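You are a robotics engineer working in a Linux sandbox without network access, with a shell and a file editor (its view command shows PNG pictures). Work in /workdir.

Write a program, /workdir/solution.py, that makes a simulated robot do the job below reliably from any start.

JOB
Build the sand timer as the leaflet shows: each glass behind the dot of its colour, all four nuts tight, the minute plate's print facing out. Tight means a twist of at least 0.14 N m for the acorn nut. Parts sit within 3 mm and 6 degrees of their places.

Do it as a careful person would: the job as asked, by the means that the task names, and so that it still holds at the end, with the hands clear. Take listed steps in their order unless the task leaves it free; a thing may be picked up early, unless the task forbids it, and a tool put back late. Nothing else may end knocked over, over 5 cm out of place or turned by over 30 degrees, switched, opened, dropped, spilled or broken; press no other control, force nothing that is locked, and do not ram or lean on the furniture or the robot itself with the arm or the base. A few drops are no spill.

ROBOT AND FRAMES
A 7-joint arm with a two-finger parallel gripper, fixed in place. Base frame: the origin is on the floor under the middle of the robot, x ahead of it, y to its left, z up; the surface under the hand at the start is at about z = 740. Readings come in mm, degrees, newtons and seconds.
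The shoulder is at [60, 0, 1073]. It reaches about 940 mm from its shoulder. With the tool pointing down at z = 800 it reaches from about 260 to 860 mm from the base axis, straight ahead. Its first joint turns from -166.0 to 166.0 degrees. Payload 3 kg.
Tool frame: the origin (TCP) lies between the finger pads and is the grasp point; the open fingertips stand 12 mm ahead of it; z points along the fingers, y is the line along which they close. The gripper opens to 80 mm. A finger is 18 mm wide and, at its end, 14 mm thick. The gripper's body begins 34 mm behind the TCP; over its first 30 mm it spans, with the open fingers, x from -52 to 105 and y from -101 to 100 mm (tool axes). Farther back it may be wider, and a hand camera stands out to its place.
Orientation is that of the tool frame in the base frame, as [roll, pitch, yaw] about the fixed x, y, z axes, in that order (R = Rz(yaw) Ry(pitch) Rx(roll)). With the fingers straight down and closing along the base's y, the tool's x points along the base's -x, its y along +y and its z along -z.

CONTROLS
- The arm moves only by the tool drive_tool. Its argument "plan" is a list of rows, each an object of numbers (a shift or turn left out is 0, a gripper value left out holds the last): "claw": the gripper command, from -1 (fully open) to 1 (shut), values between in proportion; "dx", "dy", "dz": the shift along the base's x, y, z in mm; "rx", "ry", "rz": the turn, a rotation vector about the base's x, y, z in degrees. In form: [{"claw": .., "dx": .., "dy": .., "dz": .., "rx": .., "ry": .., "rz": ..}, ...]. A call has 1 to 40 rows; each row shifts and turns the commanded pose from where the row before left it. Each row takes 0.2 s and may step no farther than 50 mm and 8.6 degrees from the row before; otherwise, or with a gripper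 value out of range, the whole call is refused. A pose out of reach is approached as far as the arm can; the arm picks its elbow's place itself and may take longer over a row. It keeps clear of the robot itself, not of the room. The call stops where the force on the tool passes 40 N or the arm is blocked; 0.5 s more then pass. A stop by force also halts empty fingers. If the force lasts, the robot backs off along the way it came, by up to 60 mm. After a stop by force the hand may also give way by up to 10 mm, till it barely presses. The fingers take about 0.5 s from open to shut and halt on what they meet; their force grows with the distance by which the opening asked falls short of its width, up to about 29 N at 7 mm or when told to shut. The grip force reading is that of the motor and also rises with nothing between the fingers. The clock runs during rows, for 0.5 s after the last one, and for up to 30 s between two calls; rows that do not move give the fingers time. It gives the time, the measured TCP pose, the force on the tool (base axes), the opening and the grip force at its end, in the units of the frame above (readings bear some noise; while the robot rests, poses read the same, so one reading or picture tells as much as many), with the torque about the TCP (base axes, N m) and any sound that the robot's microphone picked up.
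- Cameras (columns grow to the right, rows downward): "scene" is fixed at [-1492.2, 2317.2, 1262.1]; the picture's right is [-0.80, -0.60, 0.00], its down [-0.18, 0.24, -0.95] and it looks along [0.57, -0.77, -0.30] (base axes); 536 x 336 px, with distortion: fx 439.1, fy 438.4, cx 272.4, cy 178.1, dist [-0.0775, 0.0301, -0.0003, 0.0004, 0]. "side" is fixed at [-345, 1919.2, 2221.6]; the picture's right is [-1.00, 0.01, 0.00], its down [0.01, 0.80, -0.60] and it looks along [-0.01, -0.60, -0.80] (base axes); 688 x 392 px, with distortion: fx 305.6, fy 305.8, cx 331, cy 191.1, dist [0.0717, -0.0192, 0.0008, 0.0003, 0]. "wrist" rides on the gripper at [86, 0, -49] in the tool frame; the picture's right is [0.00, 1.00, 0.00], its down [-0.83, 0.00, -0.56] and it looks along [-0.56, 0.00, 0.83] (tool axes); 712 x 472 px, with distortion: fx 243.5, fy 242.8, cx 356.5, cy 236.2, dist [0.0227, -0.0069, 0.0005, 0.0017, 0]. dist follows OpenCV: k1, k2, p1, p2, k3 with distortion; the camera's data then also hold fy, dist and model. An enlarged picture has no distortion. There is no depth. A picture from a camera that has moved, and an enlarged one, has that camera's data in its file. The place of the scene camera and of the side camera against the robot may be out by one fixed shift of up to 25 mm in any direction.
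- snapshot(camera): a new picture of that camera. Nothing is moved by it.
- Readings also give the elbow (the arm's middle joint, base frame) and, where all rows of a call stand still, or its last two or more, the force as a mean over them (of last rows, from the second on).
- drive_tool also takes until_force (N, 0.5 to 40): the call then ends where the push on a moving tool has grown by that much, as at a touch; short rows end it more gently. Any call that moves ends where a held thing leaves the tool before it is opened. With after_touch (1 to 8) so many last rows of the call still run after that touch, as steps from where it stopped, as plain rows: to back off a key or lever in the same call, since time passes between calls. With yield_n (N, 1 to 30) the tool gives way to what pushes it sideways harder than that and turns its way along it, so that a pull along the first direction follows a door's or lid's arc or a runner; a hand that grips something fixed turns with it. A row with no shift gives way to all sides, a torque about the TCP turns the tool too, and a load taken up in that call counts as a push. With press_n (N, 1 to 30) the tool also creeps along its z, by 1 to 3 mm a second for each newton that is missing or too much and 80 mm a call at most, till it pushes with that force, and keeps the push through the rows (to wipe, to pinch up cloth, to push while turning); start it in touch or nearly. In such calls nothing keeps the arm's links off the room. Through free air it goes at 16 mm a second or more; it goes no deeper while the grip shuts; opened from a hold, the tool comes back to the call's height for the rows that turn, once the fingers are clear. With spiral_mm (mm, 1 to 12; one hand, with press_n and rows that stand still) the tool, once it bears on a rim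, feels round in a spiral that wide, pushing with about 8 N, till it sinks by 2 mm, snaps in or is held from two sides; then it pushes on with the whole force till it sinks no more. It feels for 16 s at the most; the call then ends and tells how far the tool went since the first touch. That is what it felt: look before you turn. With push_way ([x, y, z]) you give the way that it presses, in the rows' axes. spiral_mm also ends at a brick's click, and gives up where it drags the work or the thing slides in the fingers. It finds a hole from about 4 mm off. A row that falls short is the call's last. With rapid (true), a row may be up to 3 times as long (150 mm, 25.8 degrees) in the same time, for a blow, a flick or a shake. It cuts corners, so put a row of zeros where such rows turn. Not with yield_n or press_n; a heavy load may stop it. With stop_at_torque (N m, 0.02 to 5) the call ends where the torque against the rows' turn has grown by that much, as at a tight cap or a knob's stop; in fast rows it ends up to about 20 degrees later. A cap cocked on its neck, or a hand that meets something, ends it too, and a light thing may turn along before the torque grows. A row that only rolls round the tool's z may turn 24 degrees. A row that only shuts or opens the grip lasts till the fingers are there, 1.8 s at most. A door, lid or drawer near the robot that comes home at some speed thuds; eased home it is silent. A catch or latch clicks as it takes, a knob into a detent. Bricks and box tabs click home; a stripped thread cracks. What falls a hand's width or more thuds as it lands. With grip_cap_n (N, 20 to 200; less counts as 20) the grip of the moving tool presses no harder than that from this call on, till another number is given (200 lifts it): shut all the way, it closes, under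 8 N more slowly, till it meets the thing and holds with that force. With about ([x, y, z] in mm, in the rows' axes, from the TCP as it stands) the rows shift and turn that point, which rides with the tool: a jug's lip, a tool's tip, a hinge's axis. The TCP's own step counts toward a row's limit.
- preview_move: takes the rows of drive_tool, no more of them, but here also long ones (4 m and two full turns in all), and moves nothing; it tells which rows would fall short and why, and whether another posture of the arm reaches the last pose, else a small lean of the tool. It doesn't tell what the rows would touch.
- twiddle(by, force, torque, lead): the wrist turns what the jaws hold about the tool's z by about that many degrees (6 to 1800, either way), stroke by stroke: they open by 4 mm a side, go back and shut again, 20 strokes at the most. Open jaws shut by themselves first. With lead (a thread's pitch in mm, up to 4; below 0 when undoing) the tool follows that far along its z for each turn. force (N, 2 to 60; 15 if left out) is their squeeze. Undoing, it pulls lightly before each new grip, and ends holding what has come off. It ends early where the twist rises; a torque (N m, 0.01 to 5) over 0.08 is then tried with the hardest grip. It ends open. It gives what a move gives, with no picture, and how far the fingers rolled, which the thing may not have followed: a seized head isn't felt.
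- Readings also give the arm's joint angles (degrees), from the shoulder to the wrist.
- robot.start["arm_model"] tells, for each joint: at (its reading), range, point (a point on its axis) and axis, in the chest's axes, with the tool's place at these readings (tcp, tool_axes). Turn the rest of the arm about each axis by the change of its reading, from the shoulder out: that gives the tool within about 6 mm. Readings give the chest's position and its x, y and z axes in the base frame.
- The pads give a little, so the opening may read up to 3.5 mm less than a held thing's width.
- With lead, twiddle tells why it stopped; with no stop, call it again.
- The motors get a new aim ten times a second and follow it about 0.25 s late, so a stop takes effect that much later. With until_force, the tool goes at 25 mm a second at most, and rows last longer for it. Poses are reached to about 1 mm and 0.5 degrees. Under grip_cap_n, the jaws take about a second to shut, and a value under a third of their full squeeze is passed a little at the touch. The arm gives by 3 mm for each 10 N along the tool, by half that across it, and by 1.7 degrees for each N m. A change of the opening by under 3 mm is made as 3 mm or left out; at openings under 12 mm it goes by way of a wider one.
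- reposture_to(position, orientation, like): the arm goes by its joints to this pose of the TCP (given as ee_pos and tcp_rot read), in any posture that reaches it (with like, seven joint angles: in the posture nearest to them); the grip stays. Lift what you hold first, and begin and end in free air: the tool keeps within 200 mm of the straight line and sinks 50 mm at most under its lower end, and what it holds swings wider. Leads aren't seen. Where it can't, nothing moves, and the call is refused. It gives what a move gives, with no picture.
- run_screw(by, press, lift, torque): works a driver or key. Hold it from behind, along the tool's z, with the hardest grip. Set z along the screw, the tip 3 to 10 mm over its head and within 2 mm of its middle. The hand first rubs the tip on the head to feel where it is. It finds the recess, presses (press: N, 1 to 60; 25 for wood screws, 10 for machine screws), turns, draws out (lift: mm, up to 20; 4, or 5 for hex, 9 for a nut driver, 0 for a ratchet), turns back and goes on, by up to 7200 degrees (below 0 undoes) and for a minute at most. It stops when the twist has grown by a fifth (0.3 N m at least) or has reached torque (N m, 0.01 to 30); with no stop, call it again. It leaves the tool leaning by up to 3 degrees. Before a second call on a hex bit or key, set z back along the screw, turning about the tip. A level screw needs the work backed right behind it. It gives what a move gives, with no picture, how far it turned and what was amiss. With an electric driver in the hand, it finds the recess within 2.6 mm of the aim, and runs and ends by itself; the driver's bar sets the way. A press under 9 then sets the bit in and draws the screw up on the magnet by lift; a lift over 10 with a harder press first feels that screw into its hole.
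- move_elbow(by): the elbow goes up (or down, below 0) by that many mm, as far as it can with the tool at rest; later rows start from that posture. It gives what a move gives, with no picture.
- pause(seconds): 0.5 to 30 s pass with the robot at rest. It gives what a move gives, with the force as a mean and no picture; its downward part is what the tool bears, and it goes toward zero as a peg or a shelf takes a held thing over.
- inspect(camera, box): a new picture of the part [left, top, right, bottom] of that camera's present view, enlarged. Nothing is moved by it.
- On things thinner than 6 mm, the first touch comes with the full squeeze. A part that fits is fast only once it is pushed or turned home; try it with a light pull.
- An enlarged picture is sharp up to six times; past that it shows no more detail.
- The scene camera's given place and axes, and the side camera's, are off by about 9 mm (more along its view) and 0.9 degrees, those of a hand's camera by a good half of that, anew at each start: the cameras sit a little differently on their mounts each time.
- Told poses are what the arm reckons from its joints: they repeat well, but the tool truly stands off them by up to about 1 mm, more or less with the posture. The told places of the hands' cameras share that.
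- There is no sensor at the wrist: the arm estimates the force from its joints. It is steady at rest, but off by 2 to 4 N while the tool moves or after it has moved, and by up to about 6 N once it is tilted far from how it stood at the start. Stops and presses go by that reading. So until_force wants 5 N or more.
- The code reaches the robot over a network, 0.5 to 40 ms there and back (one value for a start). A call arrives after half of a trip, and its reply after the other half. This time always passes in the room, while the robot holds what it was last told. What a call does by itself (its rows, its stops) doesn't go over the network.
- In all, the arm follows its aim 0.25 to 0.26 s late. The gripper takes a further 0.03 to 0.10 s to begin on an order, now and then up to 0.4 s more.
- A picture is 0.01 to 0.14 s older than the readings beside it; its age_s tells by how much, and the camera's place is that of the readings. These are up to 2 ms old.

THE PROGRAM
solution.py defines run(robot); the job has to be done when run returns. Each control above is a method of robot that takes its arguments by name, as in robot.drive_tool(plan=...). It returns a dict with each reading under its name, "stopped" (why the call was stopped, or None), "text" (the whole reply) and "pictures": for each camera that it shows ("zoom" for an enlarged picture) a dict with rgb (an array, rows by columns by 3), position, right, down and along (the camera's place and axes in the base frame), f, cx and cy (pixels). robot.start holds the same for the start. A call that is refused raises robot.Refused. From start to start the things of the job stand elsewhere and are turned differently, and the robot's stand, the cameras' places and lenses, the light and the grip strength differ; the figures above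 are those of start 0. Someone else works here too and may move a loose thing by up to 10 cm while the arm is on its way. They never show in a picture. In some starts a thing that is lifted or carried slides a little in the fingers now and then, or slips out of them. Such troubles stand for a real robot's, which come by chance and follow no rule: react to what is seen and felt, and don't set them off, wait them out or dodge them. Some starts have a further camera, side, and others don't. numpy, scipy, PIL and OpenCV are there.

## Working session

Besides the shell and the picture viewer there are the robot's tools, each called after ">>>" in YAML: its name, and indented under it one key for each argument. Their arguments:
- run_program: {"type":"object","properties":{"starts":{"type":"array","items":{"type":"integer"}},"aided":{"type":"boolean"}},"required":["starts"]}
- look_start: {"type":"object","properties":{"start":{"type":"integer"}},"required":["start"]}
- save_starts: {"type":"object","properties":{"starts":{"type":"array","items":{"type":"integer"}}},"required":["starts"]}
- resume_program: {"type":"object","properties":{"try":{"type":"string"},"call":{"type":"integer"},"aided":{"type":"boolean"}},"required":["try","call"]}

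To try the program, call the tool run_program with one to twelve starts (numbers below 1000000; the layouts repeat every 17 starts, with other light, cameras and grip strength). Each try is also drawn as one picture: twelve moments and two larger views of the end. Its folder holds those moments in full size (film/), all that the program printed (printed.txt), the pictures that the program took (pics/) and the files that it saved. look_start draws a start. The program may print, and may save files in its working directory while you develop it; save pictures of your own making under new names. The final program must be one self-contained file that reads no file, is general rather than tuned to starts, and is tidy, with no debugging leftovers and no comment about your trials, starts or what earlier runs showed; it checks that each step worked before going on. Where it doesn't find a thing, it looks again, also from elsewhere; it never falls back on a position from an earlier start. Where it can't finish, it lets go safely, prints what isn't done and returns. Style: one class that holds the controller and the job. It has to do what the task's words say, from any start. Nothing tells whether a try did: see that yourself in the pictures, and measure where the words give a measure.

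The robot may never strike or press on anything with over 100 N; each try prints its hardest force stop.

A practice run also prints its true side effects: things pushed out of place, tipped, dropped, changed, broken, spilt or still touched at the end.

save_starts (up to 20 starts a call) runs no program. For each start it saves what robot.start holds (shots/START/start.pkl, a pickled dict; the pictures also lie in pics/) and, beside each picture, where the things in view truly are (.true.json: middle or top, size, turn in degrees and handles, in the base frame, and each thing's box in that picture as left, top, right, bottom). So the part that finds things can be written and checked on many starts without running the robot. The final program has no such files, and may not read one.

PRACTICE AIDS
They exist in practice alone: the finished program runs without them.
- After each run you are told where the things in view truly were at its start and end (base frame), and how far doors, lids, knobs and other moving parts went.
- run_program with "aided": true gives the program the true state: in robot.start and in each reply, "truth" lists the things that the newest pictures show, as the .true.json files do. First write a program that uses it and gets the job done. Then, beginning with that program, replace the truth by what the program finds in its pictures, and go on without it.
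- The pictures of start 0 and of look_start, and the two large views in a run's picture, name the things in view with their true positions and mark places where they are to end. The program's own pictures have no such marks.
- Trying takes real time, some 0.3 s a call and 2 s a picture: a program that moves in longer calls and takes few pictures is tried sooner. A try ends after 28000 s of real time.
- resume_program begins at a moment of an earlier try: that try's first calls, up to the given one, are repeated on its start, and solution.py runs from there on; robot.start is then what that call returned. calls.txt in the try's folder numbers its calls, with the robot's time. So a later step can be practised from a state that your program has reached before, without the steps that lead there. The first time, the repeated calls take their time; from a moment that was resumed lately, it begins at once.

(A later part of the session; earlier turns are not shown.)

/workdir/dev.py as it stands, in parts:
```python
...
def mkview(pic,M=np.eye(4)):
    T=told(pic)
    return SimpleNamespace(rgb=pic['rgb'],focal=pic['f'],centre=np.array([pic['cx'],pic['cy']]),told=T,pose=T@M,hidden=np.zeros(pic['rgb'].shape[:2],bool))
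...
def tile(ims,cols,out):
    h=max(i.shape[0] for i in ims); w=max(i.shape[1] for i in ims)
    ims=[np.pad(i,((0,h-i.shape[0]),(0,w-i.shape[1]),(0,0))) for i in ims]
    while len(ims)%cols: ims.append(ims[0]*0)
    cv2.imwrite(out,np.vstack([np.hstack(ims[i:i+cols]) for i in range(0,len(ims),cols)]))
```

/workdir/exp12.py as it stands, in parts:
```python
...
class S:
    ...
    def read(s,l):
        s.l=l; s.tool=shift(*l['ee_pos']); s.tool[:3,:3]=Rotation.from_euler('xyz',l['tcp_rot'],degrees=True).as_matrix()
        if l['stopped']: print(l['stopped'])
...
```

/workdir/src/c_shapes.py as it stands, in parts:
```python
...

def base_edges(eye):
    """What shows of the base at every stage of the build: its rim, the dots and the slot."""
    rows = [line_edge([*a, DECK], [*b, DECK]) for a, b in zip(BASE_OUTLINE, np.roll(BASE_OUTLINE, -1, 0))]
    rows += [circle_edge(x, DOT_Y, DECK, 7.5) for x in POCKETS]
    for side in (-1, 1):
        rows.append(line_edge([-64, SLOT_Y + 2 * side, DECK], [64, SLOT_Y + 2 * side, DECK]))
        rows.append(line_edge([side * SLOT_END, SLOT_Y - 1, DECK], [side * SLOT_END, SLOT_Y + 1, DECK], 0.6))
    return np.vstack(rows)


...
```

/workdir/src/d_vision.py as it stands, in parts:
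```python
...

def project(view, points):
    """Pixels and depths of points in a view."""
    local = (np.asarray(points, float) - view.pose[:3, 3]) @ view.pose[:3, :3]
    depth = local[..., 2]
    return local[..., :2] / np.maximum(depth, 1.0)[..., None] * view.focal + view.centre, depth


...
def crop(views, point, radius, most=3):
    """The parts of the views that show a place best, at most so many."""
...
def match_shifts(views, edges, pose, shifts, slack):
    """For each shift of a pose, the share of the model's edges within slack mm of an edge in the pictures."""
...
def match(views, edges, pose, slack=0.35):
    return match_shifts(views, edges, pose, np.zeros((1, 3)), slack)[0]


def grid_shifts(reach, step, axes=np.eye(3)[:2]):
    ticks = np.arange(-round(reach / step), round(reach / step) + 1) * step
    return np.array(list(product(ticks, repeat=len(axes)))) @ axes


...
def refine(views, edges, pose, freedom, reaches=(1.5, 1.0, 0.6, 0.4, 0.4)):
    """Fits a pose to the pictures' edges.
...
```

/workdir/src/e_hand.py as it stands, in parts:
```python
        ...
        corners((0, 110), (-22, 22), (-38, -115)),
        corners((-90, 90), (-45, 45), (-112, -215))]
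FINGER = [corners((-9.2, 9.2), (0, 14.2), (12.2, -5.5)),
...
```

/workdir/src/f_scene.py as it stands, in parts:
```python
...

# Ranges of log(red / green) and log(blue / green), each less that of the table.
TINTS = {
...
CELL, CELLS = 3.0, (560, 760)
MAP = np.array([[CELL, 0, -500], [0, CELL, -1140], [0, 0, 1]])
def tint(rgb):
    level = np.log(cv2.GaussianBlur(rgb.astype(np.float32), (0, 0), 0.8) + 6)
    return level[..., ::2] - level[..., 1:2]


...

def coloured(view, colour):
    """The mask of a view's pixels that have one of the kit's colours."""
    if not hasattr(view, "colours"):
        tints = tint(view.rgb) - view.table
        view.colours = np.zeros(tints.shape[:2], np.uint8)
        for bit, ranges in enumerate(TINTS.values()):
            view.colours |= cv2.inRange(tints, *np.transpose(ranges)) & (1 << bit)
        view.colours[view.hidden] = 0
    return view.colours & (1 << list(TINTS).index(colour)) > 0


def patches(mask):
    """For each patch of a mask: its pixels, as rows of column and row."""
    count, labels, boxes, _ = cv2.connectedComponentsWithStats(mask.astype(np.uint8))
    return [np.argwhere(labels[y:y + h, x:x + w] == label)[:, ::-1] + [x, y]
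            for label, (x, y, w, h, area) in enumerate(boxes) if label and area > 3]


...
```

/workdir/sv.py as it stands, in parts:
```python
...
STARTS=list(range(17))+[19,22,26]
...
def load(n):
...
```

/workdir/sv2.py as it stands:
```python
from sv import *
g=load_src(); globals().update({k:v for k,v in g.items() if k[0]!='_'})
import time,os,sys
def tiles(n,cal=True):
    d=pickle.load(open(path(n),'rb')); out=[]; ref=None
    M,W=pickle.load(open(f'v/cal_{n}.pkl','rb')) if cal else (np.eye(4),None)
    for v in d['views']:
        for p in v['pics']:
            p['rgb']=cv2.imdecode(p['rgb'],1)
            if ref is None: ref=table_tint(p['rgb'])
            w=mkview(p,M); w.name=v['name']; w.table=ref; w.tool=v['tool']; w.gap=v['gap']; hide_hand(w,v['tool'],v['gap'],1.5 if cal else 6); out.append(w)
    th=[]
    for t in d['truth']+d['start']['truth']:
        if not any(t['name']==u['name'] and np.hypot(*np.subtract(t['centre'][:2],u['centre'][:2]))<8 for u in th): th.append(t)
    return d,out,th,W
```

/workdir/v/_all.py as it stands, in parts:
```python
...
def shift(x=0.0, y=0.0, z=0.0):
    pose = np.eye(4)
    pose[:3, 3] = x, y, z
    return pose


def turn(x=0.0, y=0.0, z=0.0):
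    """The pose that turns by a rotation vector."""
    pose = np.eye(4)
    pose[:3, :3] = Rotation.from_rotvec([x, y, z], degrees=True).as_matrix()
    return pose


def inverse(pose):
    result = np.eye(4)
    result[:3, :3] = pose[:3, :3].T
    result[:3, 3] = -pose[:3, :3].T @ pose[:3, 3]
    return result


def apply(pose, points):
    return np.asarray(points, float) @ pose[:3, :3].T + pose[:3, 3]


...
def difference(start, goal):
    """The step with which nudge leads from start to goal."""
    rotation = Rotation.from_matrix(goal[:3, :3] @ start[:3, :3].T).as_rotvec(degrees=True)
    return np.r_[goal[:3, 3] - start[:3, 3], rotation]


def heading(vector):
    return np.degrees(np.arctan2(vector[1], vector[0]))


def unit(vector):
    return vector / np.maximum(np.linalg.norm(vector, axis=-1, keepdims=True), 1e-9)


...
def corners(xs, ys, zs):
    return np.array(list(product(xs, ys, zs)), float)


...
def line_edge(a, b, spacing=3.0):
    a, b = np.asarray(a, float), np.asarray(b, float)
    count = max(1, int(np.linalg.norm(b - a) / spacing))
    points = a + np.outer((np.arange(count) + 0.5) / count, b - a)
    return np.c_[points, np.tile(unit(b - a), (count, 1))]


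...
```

View /workdir/v/a.png

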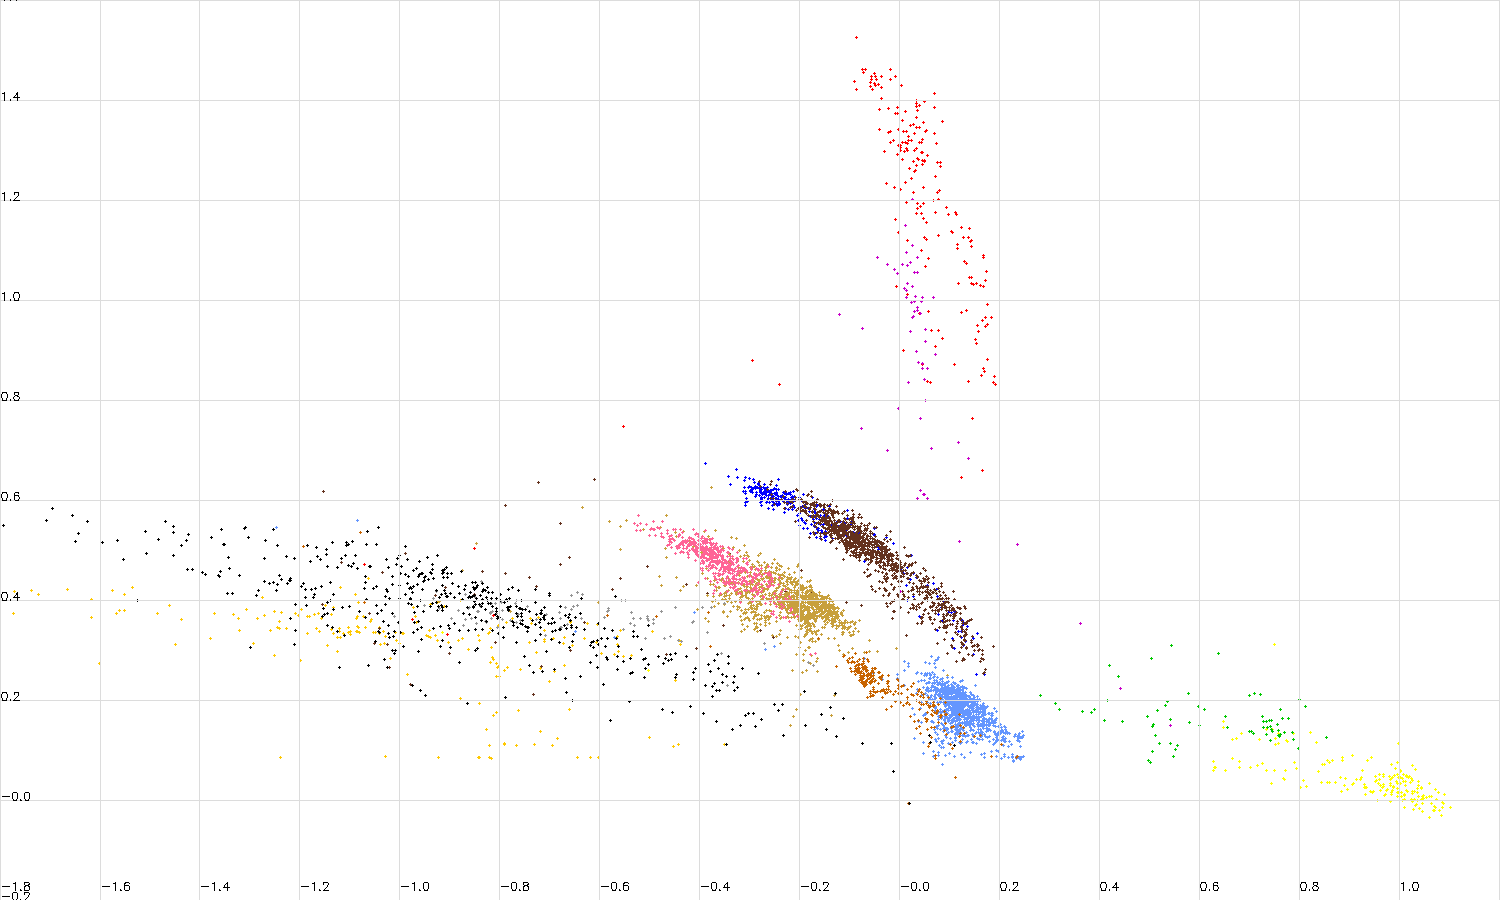

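```bash
cd /workdir; python - <<'E'
s=open('src/f_scene.py').read()
a=s.index('# Ranges of log'); b=s.index('SANDS =')
s=s[:a]+'''# The kit's colours as polygons over log(red / green) and log(blue / green), each less that of the table.
TINTS = {
    "table": [(-0.15, -0.15), (0.06, -0.15), (0.06, 0.09), (-0.15, 0.09)],
    "steel": [(0.08, 0.03), (0.28, 0.03), (0.26, 0.3), (0, 0.3), (0, 0.12), (0.08, 0.1)],
    "ivory": [(0.1, -0.12), (0.29, -0.12), (0.29, 0.02), (0.1, 0.02)],
    "wood": [(0.3, -0.06), (0.4, -0.05), (0.56, -0.35), (0.62, -0.55), (0.47, -0.55), (0.3, -0.35)],
    "walnut": [(0.29, 0.2), (0.3, 0.05), (0.41, -0.05), (0.57, -0.35), (0.72, -0.4), (0.68, -0.1), (0.42, 0.2)],
    "yellow": [(0, -2), (0.8, -2), (0.62, -0.6), (0.46, -0.55), (0.29, -0.35), (0.15, -0.25), (0, -0.3)],
    "red": [(0.72, -0.2), (2, -0.2), (2, 0.5), (0.55, 0.5), (0.6, 0.1)],
    "blue": [(-0.5, 0.36), (0.35, 0.36), (0.35, 2), (-0.5, 2)],
}
PALETTE = np.zeros((256, 256), np.uint8)
for number, polygon in enumerate(TINTS.values(), 1):
    cv2.fillPoly(PALETTE, [np.round(np.array(polygon) * 64 + 128).astype(np.int32)], number)
'''+s[b:]
a=s.index('def coloured'); b=s.index('def patches')
s=s[:a]+'''def coloured(view, *colours):
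    """The mask of a view's pixels that have one of some colours."""
    if not hasattr(view, "colours"):
        index = np.clip((tint(view.rgb) - view.table) * 64 + 128.5, 0, 255).astype(np.uint8)
        view.colours = PALETTE[index[..., 1], index[..., 0]] * ~view.hidden
    return np.isin(np.arange(256), [1 + list(TINTS).index(colour) for colour in colours])[view.colours]


def flatten(view, mask, height):
    """A view's mask as it falls on the map of a level plane, from 0 to 1."""
    plane = (inverse(view.pose) @ shift(z=height))[:3, [0, 1, 3]] @ MAP
    lens = np.array([[view.focal, 0, view.centre[0]], [0, view.focal, view.centre[1]], [0, 0, 1]])
    return cv2.warpPerspective(mask.astype(np.float32), lens @ plane, CELLS, flags=cv2.INTER_LINEAR | cv2.WARP_INVERSE_MAP)


def votes(views, height, *colours):
    """For each cell of the map at a height, the share of the views of it that show one of some colours."""
    seen = sum(flatten(view, ~view.hidden, height) for view in views)
    return sum(flatten(view, coloured(view, *colours), height) for view in views) / np.maximum(seen, 1.5)


def seen_through(views, height):
    """The cells of the map at a height through which some view shows the bare table."""
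    masks = (cv2.erode(coloured(view, "table").astype(np.uint8), np.ones((3, 3))) for view in views)
    return sum(flatten(view, mask, height) for view, mask in zip(views, masks)) > 0.8


def cell_points(cells):
    return cells * CELL + MAP[:2, 2]


def cells_within(points):
    """The cells of the map inside the convex hull of some points."""
    hull = cv2.convexHull(np.round((points[:, :2] - MAP[:2, 2]) / CELL).astype(np.int32))
    return cv2.fillConvexPoly(np.zeros(CELLS[::-1], np.uint8), hull, 1) > 0


def oblong(cells):
    """The smallest oblong round some cells: its pose, with x along it, its length and its width."""
    middle, (length, width), angle = cv2.minAreaRect(cell_points(cells).astype(np.float32))
    return shift(*middle) @ turn(z=angle + 90 * (width > length)), max(length, width) + CELL, min(length, width) + CELL


'''+s[b:]
s+='''

def find_table(bare):
    """The corners of the table's top, counter-clockwise, from the cells seen bare."""
    pose, length, width = oblong(max(patches(cv2.morphologyEx(bare.astype(np.uint8), cv2.MORPH_OPEN, np.ones((5, 5)))), key=len))
    return apply(pose, np.array([(1, 1, 0), (-1, 1, 0), (-1, -1, 0), (1, -1, 0)]) * [length / 2, width / 2, 0])


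def find_leaflet(views, table, covered):
    """The leaflet's pose, at the middle of its foot with y leading back, from the cells that it covers."""
    paper = covered & (votes(views, table, "steel", "ivory") > 0.5)
    sheets = patches(cv2.morphologyEx(paper.astype(np.uint8), cv2.MORPH_OPEN, np.ones((4, 4))))
    if not sheets:
        return None
    hull = cv2.convexHull(cell_points(max(sheets, key=len)).astype(np.float32))
    hull = cv2.approxPolyDP(hull, 8, True)[:, 0]
    sides = [shift(*(a + b) / 2, table) @ turn(z=heading(b - a)) for a, b in zip(hull, np.roll(hull, -1, 0))]
    poses = []
    for side in sides:
        if side[:2, 1] @ unit(side[:2, 3]) > 0.7:
            near = crop(views, side[:3, 3] + [0, 0, 20], 260, 4)
            shifts = grid_shifts(1, 1 / 20, side[:3, :2].T * [[100], [20]])
            pose = shift(*shifts[match_shifts(near, leaflet_edges, side, shifts, 5).argmax()]) @ side
            pose = refine(near, leaflet_edges, pose, LEVEL * 5, (10, 6, 3, 2))
            poses.append((match(near, leaflet_edges, pose, 3), pose))
    return max(poses, key=lambda entry: entry[0], default=(0, None))
'''
open('src/f_scene.py','w').write(s)
s=open('src/c_shapes.py').read()
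s=s.replace('''

def base_edges''','''LEAFLET_WIDTH, LEAFLET_LENGTH, LEAFLET_LEAN = 420.0, 310.0, 30.0


def leaflet_edges(eye):
    left, top_left, right, top_right = apply(turn(x=-LEAFLET_LEAN), corners(
        (-LEAFLET_WIDTH / 2, LEAFLET_WIDTH / 2), (0,), (0, LEAFLET_LENGTH)))
    return np.vstack([line_edge(left, right, 6), line_edge(left, top_left, 6), line_edge(right, top_right, 6)])


def base_edges''',1)
open('src/c_shapes.py','w').write(s)
s=open('src/d_vision.py').read()
s=s.replace('''def project(''','''LEVEL = np.eye(6)[[0, 1, 5]]


def project(''',1)
open('src/d_vision.py','w').write(s)
E
cat > t7.py <<'E'
from sv2 import *
ims=[]
for n in map(int,sys.argv[1:]) if sys.argv[1:] else STARTS:
    d,V,th,W=tiles(n); V=[v for v in V if v.name in('near','far')]; t=time.time()
    bare=seen_through(V,740); T=find_table(bare); inside=cells_within(T)
    s,L=find_leaflet(V,740,inside&~bare)
    print(n,np.round(T[:,:2]).tolist(),'%.2f'%s,np.round(L[:2,3]),round(heading(L[:3,0])),'%.1f'%(time.time()-t))
    near=crop(V,L[:3,3]+[0,0,20],300,6)
    best=[]
    for w in range(410,440,4):
      for lean in range(10,40,2):
        g['LEAFLET_WIDTH']=w; g['LEAFLET_LEAN']=lean
        if n in (0,2,8): P=refine(near,leaflet_edges,L,np.eye(6)[[0,1,2,5]]*5,(8,4,2)); best.append((round(float(match(near,leaflet_edges,P,1.5)),2),w,lean,np.round(difference(L,P),1).tolist()))
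    print(sorted(best)[-3:]); g['LEAFLET_WIDTH']=420; g['LEAFLET_LEAN']=30
    im=np.dstack([bare*120,inside*100,votes(V,740,'steel','ivory')*255]).astype(np.uint8)
    cv2.polylines(im,[np.int32((apply(L,[[-210,0,0],[210,0,0],[0,0,0],[0,100,0]])[:,:2]-MAP[:2,2])/CELL)],False,(255,255,255))
    ims.append(im[150:,100:])
tile([cv2.resize(i,None,fx=.7,fy=.7,interpolation=cv2.INTER_AREA) for i in ims],5,'v/a.png')
E
python t7.py
```

```text
0 [[233.0, 628.0], [237.0, -633.0], [1033.0, -630.0], [1029.0, 630.0]] 0.96 [831.  27.] -89 0.8
[(0.8, 414, 32, [-0.2, -3.1, 2.8, 0.0, 0.0, -0.3]), (0.8, 422, 32, [0.0, 0.7, 3.0, 0.0, 0.0, -0.2]), (0.82, 422, 30, [0.9, 0.3, 1.6, 0.0, 0.0, -0.0])]
1 [[237.0, 629.0], [236.0, -628.0], [1032.0, -629.0], [1032.0, 628.0]] 0.85 [835. -70.] -93 0.7
[]
2 [[237.0, 680.0], [236.0, -577.0], [1032.0, -578.0], [1032.0, 679.0]] 0.88 [841.  41.] -93 0.7
[(0.9, 422, 28, [-4.5, -2.0, 5.1, 0.0, 0.0, 1.0]), (0.92, 422, 30, [-4.7, -2.6, 5.3, 0.0, 0.0, 1.0]), (0.93, 410, 28, [-4.5, 1.4, 5.2, 0.0, 0.0, 1.0])]
3 [[237.0, 680.0], [236.0, -577.0], [1032.0, -578.0], [1032.0, 679.0]] 0.86 [835.  45.] -90 0.8
[]
4 [[236.0, 632.0], [228.0, -624.0], [1025.0, -629.0], [1034.0, 627.0]] 0.91 [832. -70.] -90 0.6
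[]
5 [[234.0, 728.0], [233.0, -532.0], [1032.0, -533.0], [1032.0, 727.0]] 0.94 [841. 167.] -90 0.7
[]
6 [[238.0, 681.0], [233.0, -581.0], [1034.0, -584.0], [1039.0, 677.0]] 0.92 [840.  34.] -92 1.1
[]
7 [[285.0, 728.0], [284.0, -529.0], [1080.0, -530.0], [1080.0, 727.0]] 0.83 [890.  40.] -88 0.8
[]
8 [[237.0, 628.0], [236.0, -628.0], [1031.0, -628.0], [1031.0, 628.0]] 0.91 [836. -86.] -91 0.8
[(0.92, 418, 28, [-5.2, 1.4, 4.3, 0.0, 0.0, 1.3]), (0.92, 422, 30, [-5.2, -0.4, 4.0, 0.0, 0.0, 1.6]), (0.93, 410, 30, [-5.3, -4.2, 4.7, 0.0, 0.0, 1.1])]
9 [[237.0, 629.0], [236.0, -628.0], [1032.0, -629.0], [1032.0, 628.0]] 0.93 [847. -18.] -90 0.7
[]
10 [[236.0, 632.0], [230.0, -628.0], [1027.0, -631.0], [1033.0, 628.0]] 0.88 [830.   4.] -91 0.7
[]
11 [[237.0, 683.0], [228.0, -575.0], [1024.0, -581.0], [1033.0, 678.0]] 0.91 [836.  49.] -90 0.8
[]
12 [[236.0, 580.0], [231.0, -678.0], [1028.0, -681.0], [1033.0, 577.0]] 0.91 [837. -43.] -90 0.7
[]
13 [[285.0, 629.0], [284.0, -628.0], [1076.0, -629.0], [1076.0, 628.0]] 0.83 [882.   4.] -90 0.7
[]
14 [[234.0, 680.0], [233.0, -580.0], [1032.0, -581.0], [1032.0, 679.0]] 0.86 [833.  47.] -90 0.7
[]
15 [[-280.0, 681.0], [612.0, -211.0], [1175.0, 352.0], [283.0, 1244.0]] 0.81 [594. 660.] -45 0.7
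[]
16 [[233.0, 630.0], [238.0, -633.0], [1036.0, -629.0], [1031.0, 633.0]] 0.86 [839.  51.] -90 0.7
[]
19 [[237.0, 680.0], [236.0, -580.0], [1032.0, -581.0], [1032.0, 679.0]] 0.87 [842.  36.] -91 0.6
[]
22 [[226.0, 727.0], [236.0, -535.0], [1038.0, -528.0], [1027.0, 734.0]] 0.91 [842. 163.] -91 0.7
[]
26 [[234.0, 629.0], [233.0, -628.0], [1026.0, -629.0], [1026.0, 628.0]] 0.88 [841. -19.] -90 0.8
[]
```

View /workdir/v/a.png

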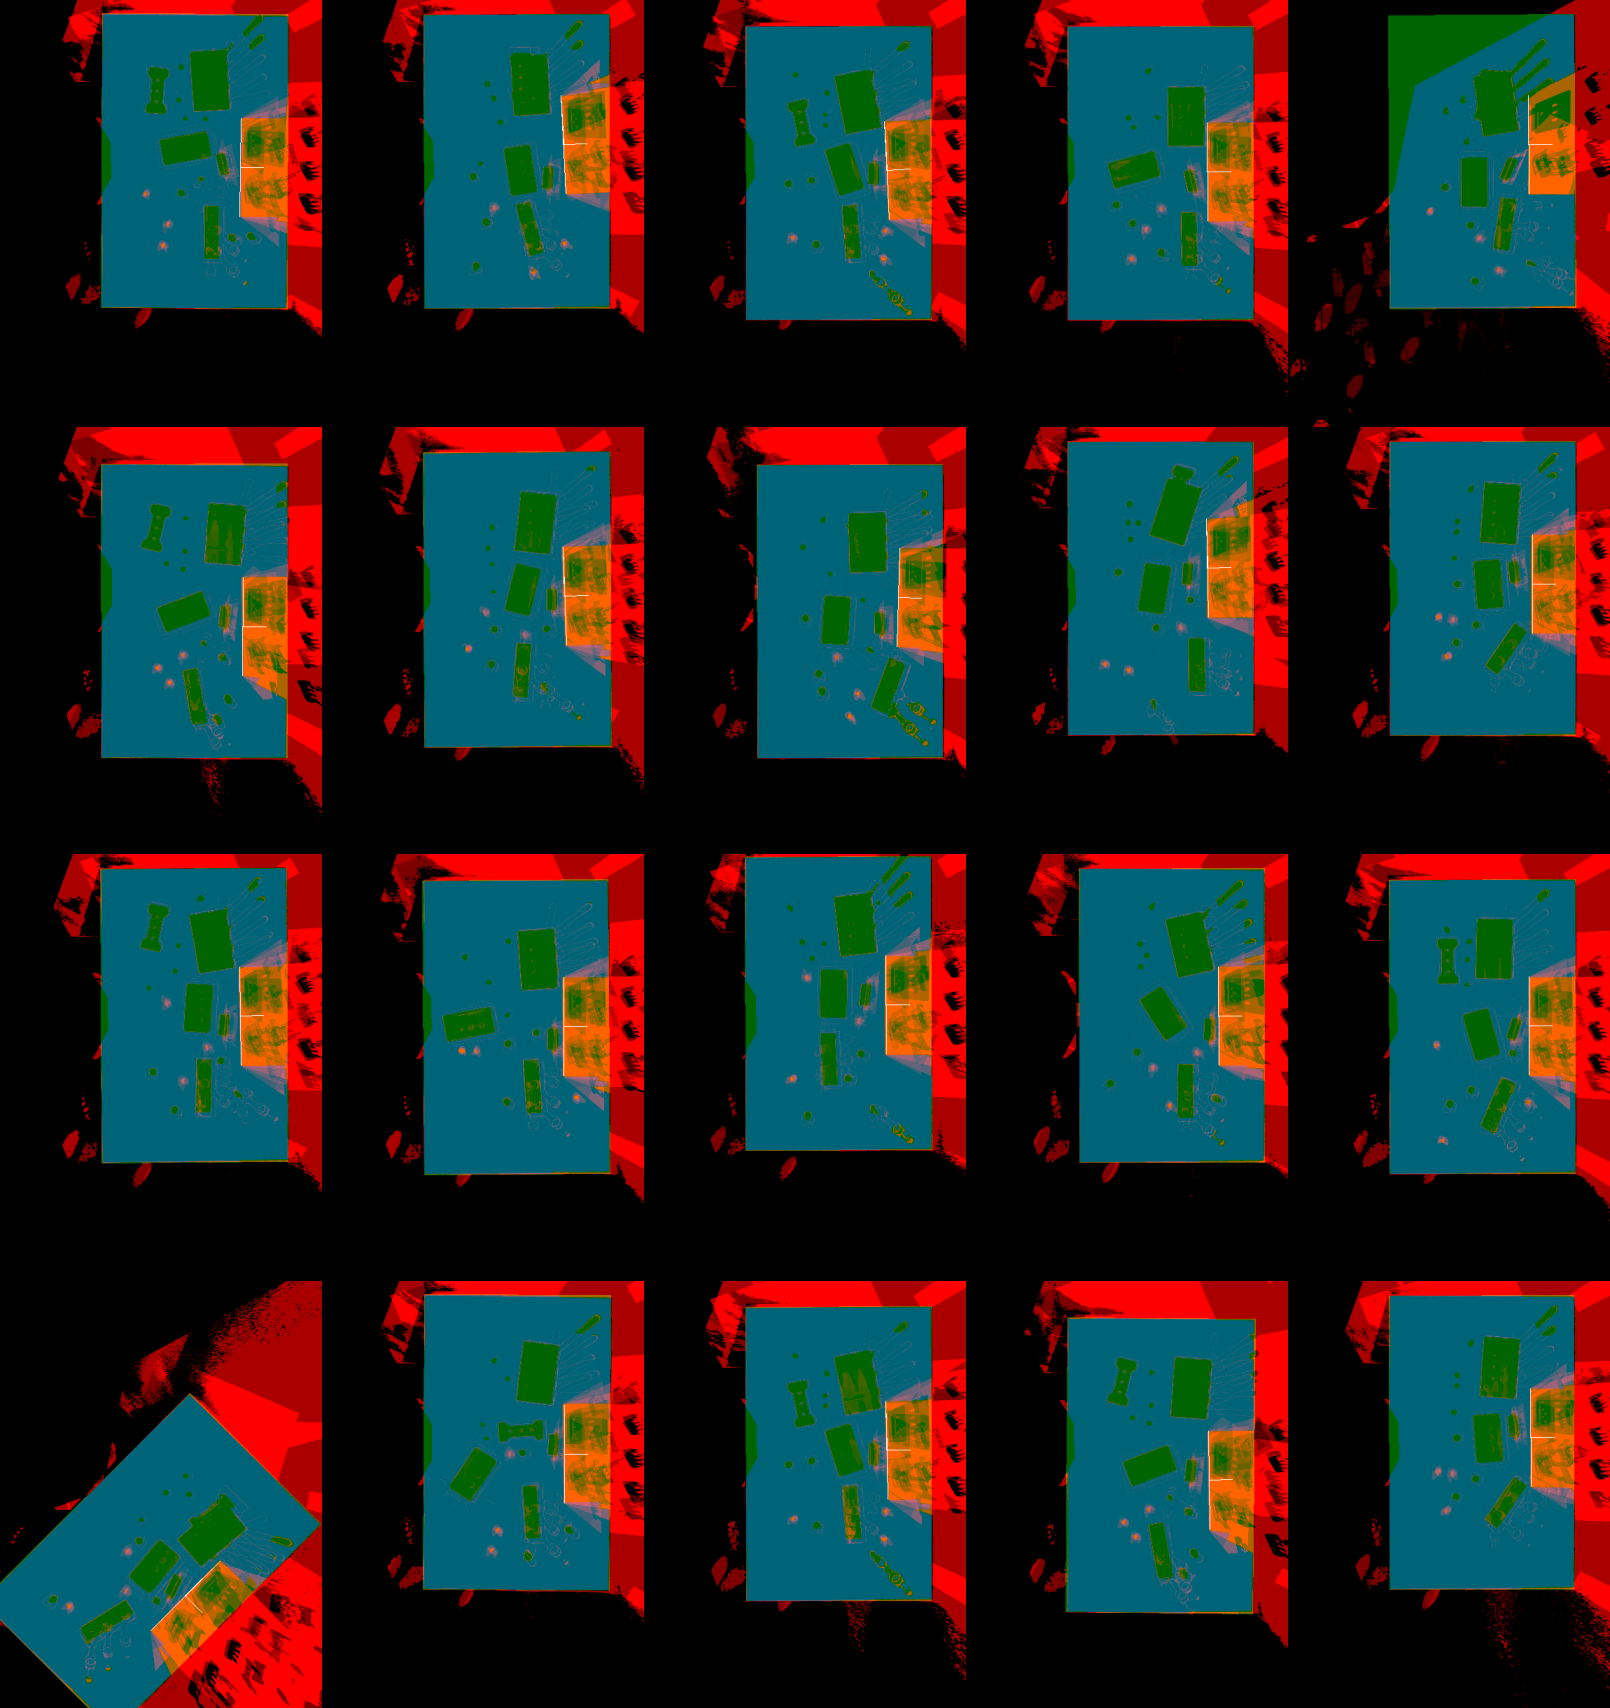

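```bash
cd /workdir; cat > t3.py <<'E'
from sv2 import *
st=pickle.load(open('shots/0/start.pkl','rb')); ims=[]
L=shift(832,27,744.5)@turn(z=-89)
for cam in ('scene','side'):
    p=st['pictures'][cam]; v=mkview(p); im=cv2.resize(v.rgb[...,::-1].copy(),None,fx=6,fy=6,interpolation=cv2.INTER_CUBIC)
    K=np.array([[p['f'],0,p['cx']],[0,p['fy'],p['cy']],[0,0,1]])
    def pr(P): return (cv2.projectPoints(apply(inverse(v.pose),P),np.zeros(3),np.zeros(3),K,np.array(p['dist']))[0][:,0]+.5)*6
    for l in (0,300,400):
        P=apply(L@turn(x=-30),[[-211,0,0],[211,0,0],[211,0,l],[-211,0,l]]); cv2.polylines(im,[np.int32(pr(P))],True,(255,0,255),1)
    c=pr(np.array([[850,0,880.]]))[0].astype(int); ims.append(im[max(0,c[1]-350):c[1]+350,max(0,c[0]-400):c[0]+400])
tile(ims,2,'v/a.png')
E
python t3.py
```

```text
(no output)
```

View /workdir/v/a.png

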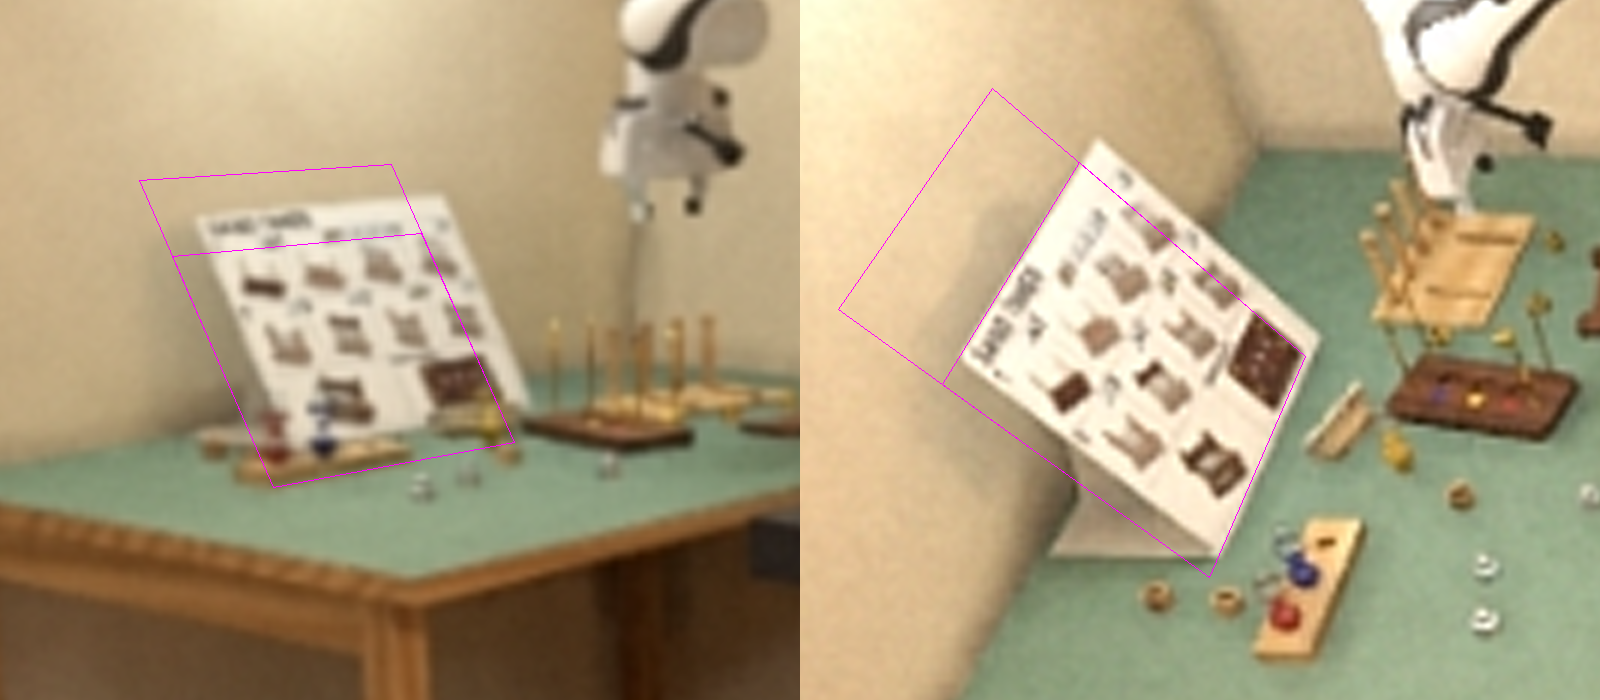

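```bash
cd /workdir; python - <<'E'
s=open('src/c_shapes.py').read()
s=s.replace("420.0, 310.0, 30.0","422.0, 300.0, 30.0").replace("apply(turn(x=-LEAFLET_LEAN), corners(","apply(shift(z=4.5) @ turn(x=-LEAFLET_LEAN), corners(")
open('src/c_shapes.py','w').write(s)
s=open('src/e_hand.py').read()
s=s.replace("corners((-90, 90), (-45, 45)","corners((-70, 110), (-45, 45)")
open('src/e_hand.py','w').write(s)
E
cat > t8.py <<'E'
from sv2 import *
ims=[]
for n in map(int,sys.argv[1:]):
    d,V,th,W=tiles(n); V=[v for v in V if v.name in('near','far')]; t=time.time()
    A=[]
    s10=~seen_through(V,752); A.append(np.dstack([votes(V,752,'steel'),votes(V,752,'wood'),votes(V,752,'yellow')])*(.3+.7*s10[...,None]))
    s10=~seen_through(V,768); A.append(np.dstack([votes(V,768,'blue'),votes(V,768,'yellow'),votes(V,768,'red')])*(.3+.7*s10[...,None]))
    s10=~seen_through(V,830); A.append(np.dstack([votes(V,770,'steel','ivory'),np.minimum(votes(V,800,'wood'),votes(V,835,'wood'))*(.3+.7*s10),votes(V,761,'walnut')]))
    ims+=[cv2.resize(a[170:600,260:500]*255,None,fx=1.35,fy=1.35).astype(np.uint8) for a in A]
tile(ims,6,'v/a.png')
E
python t8.py 0 1 8 12 19 5
```

```text
(no output)
```

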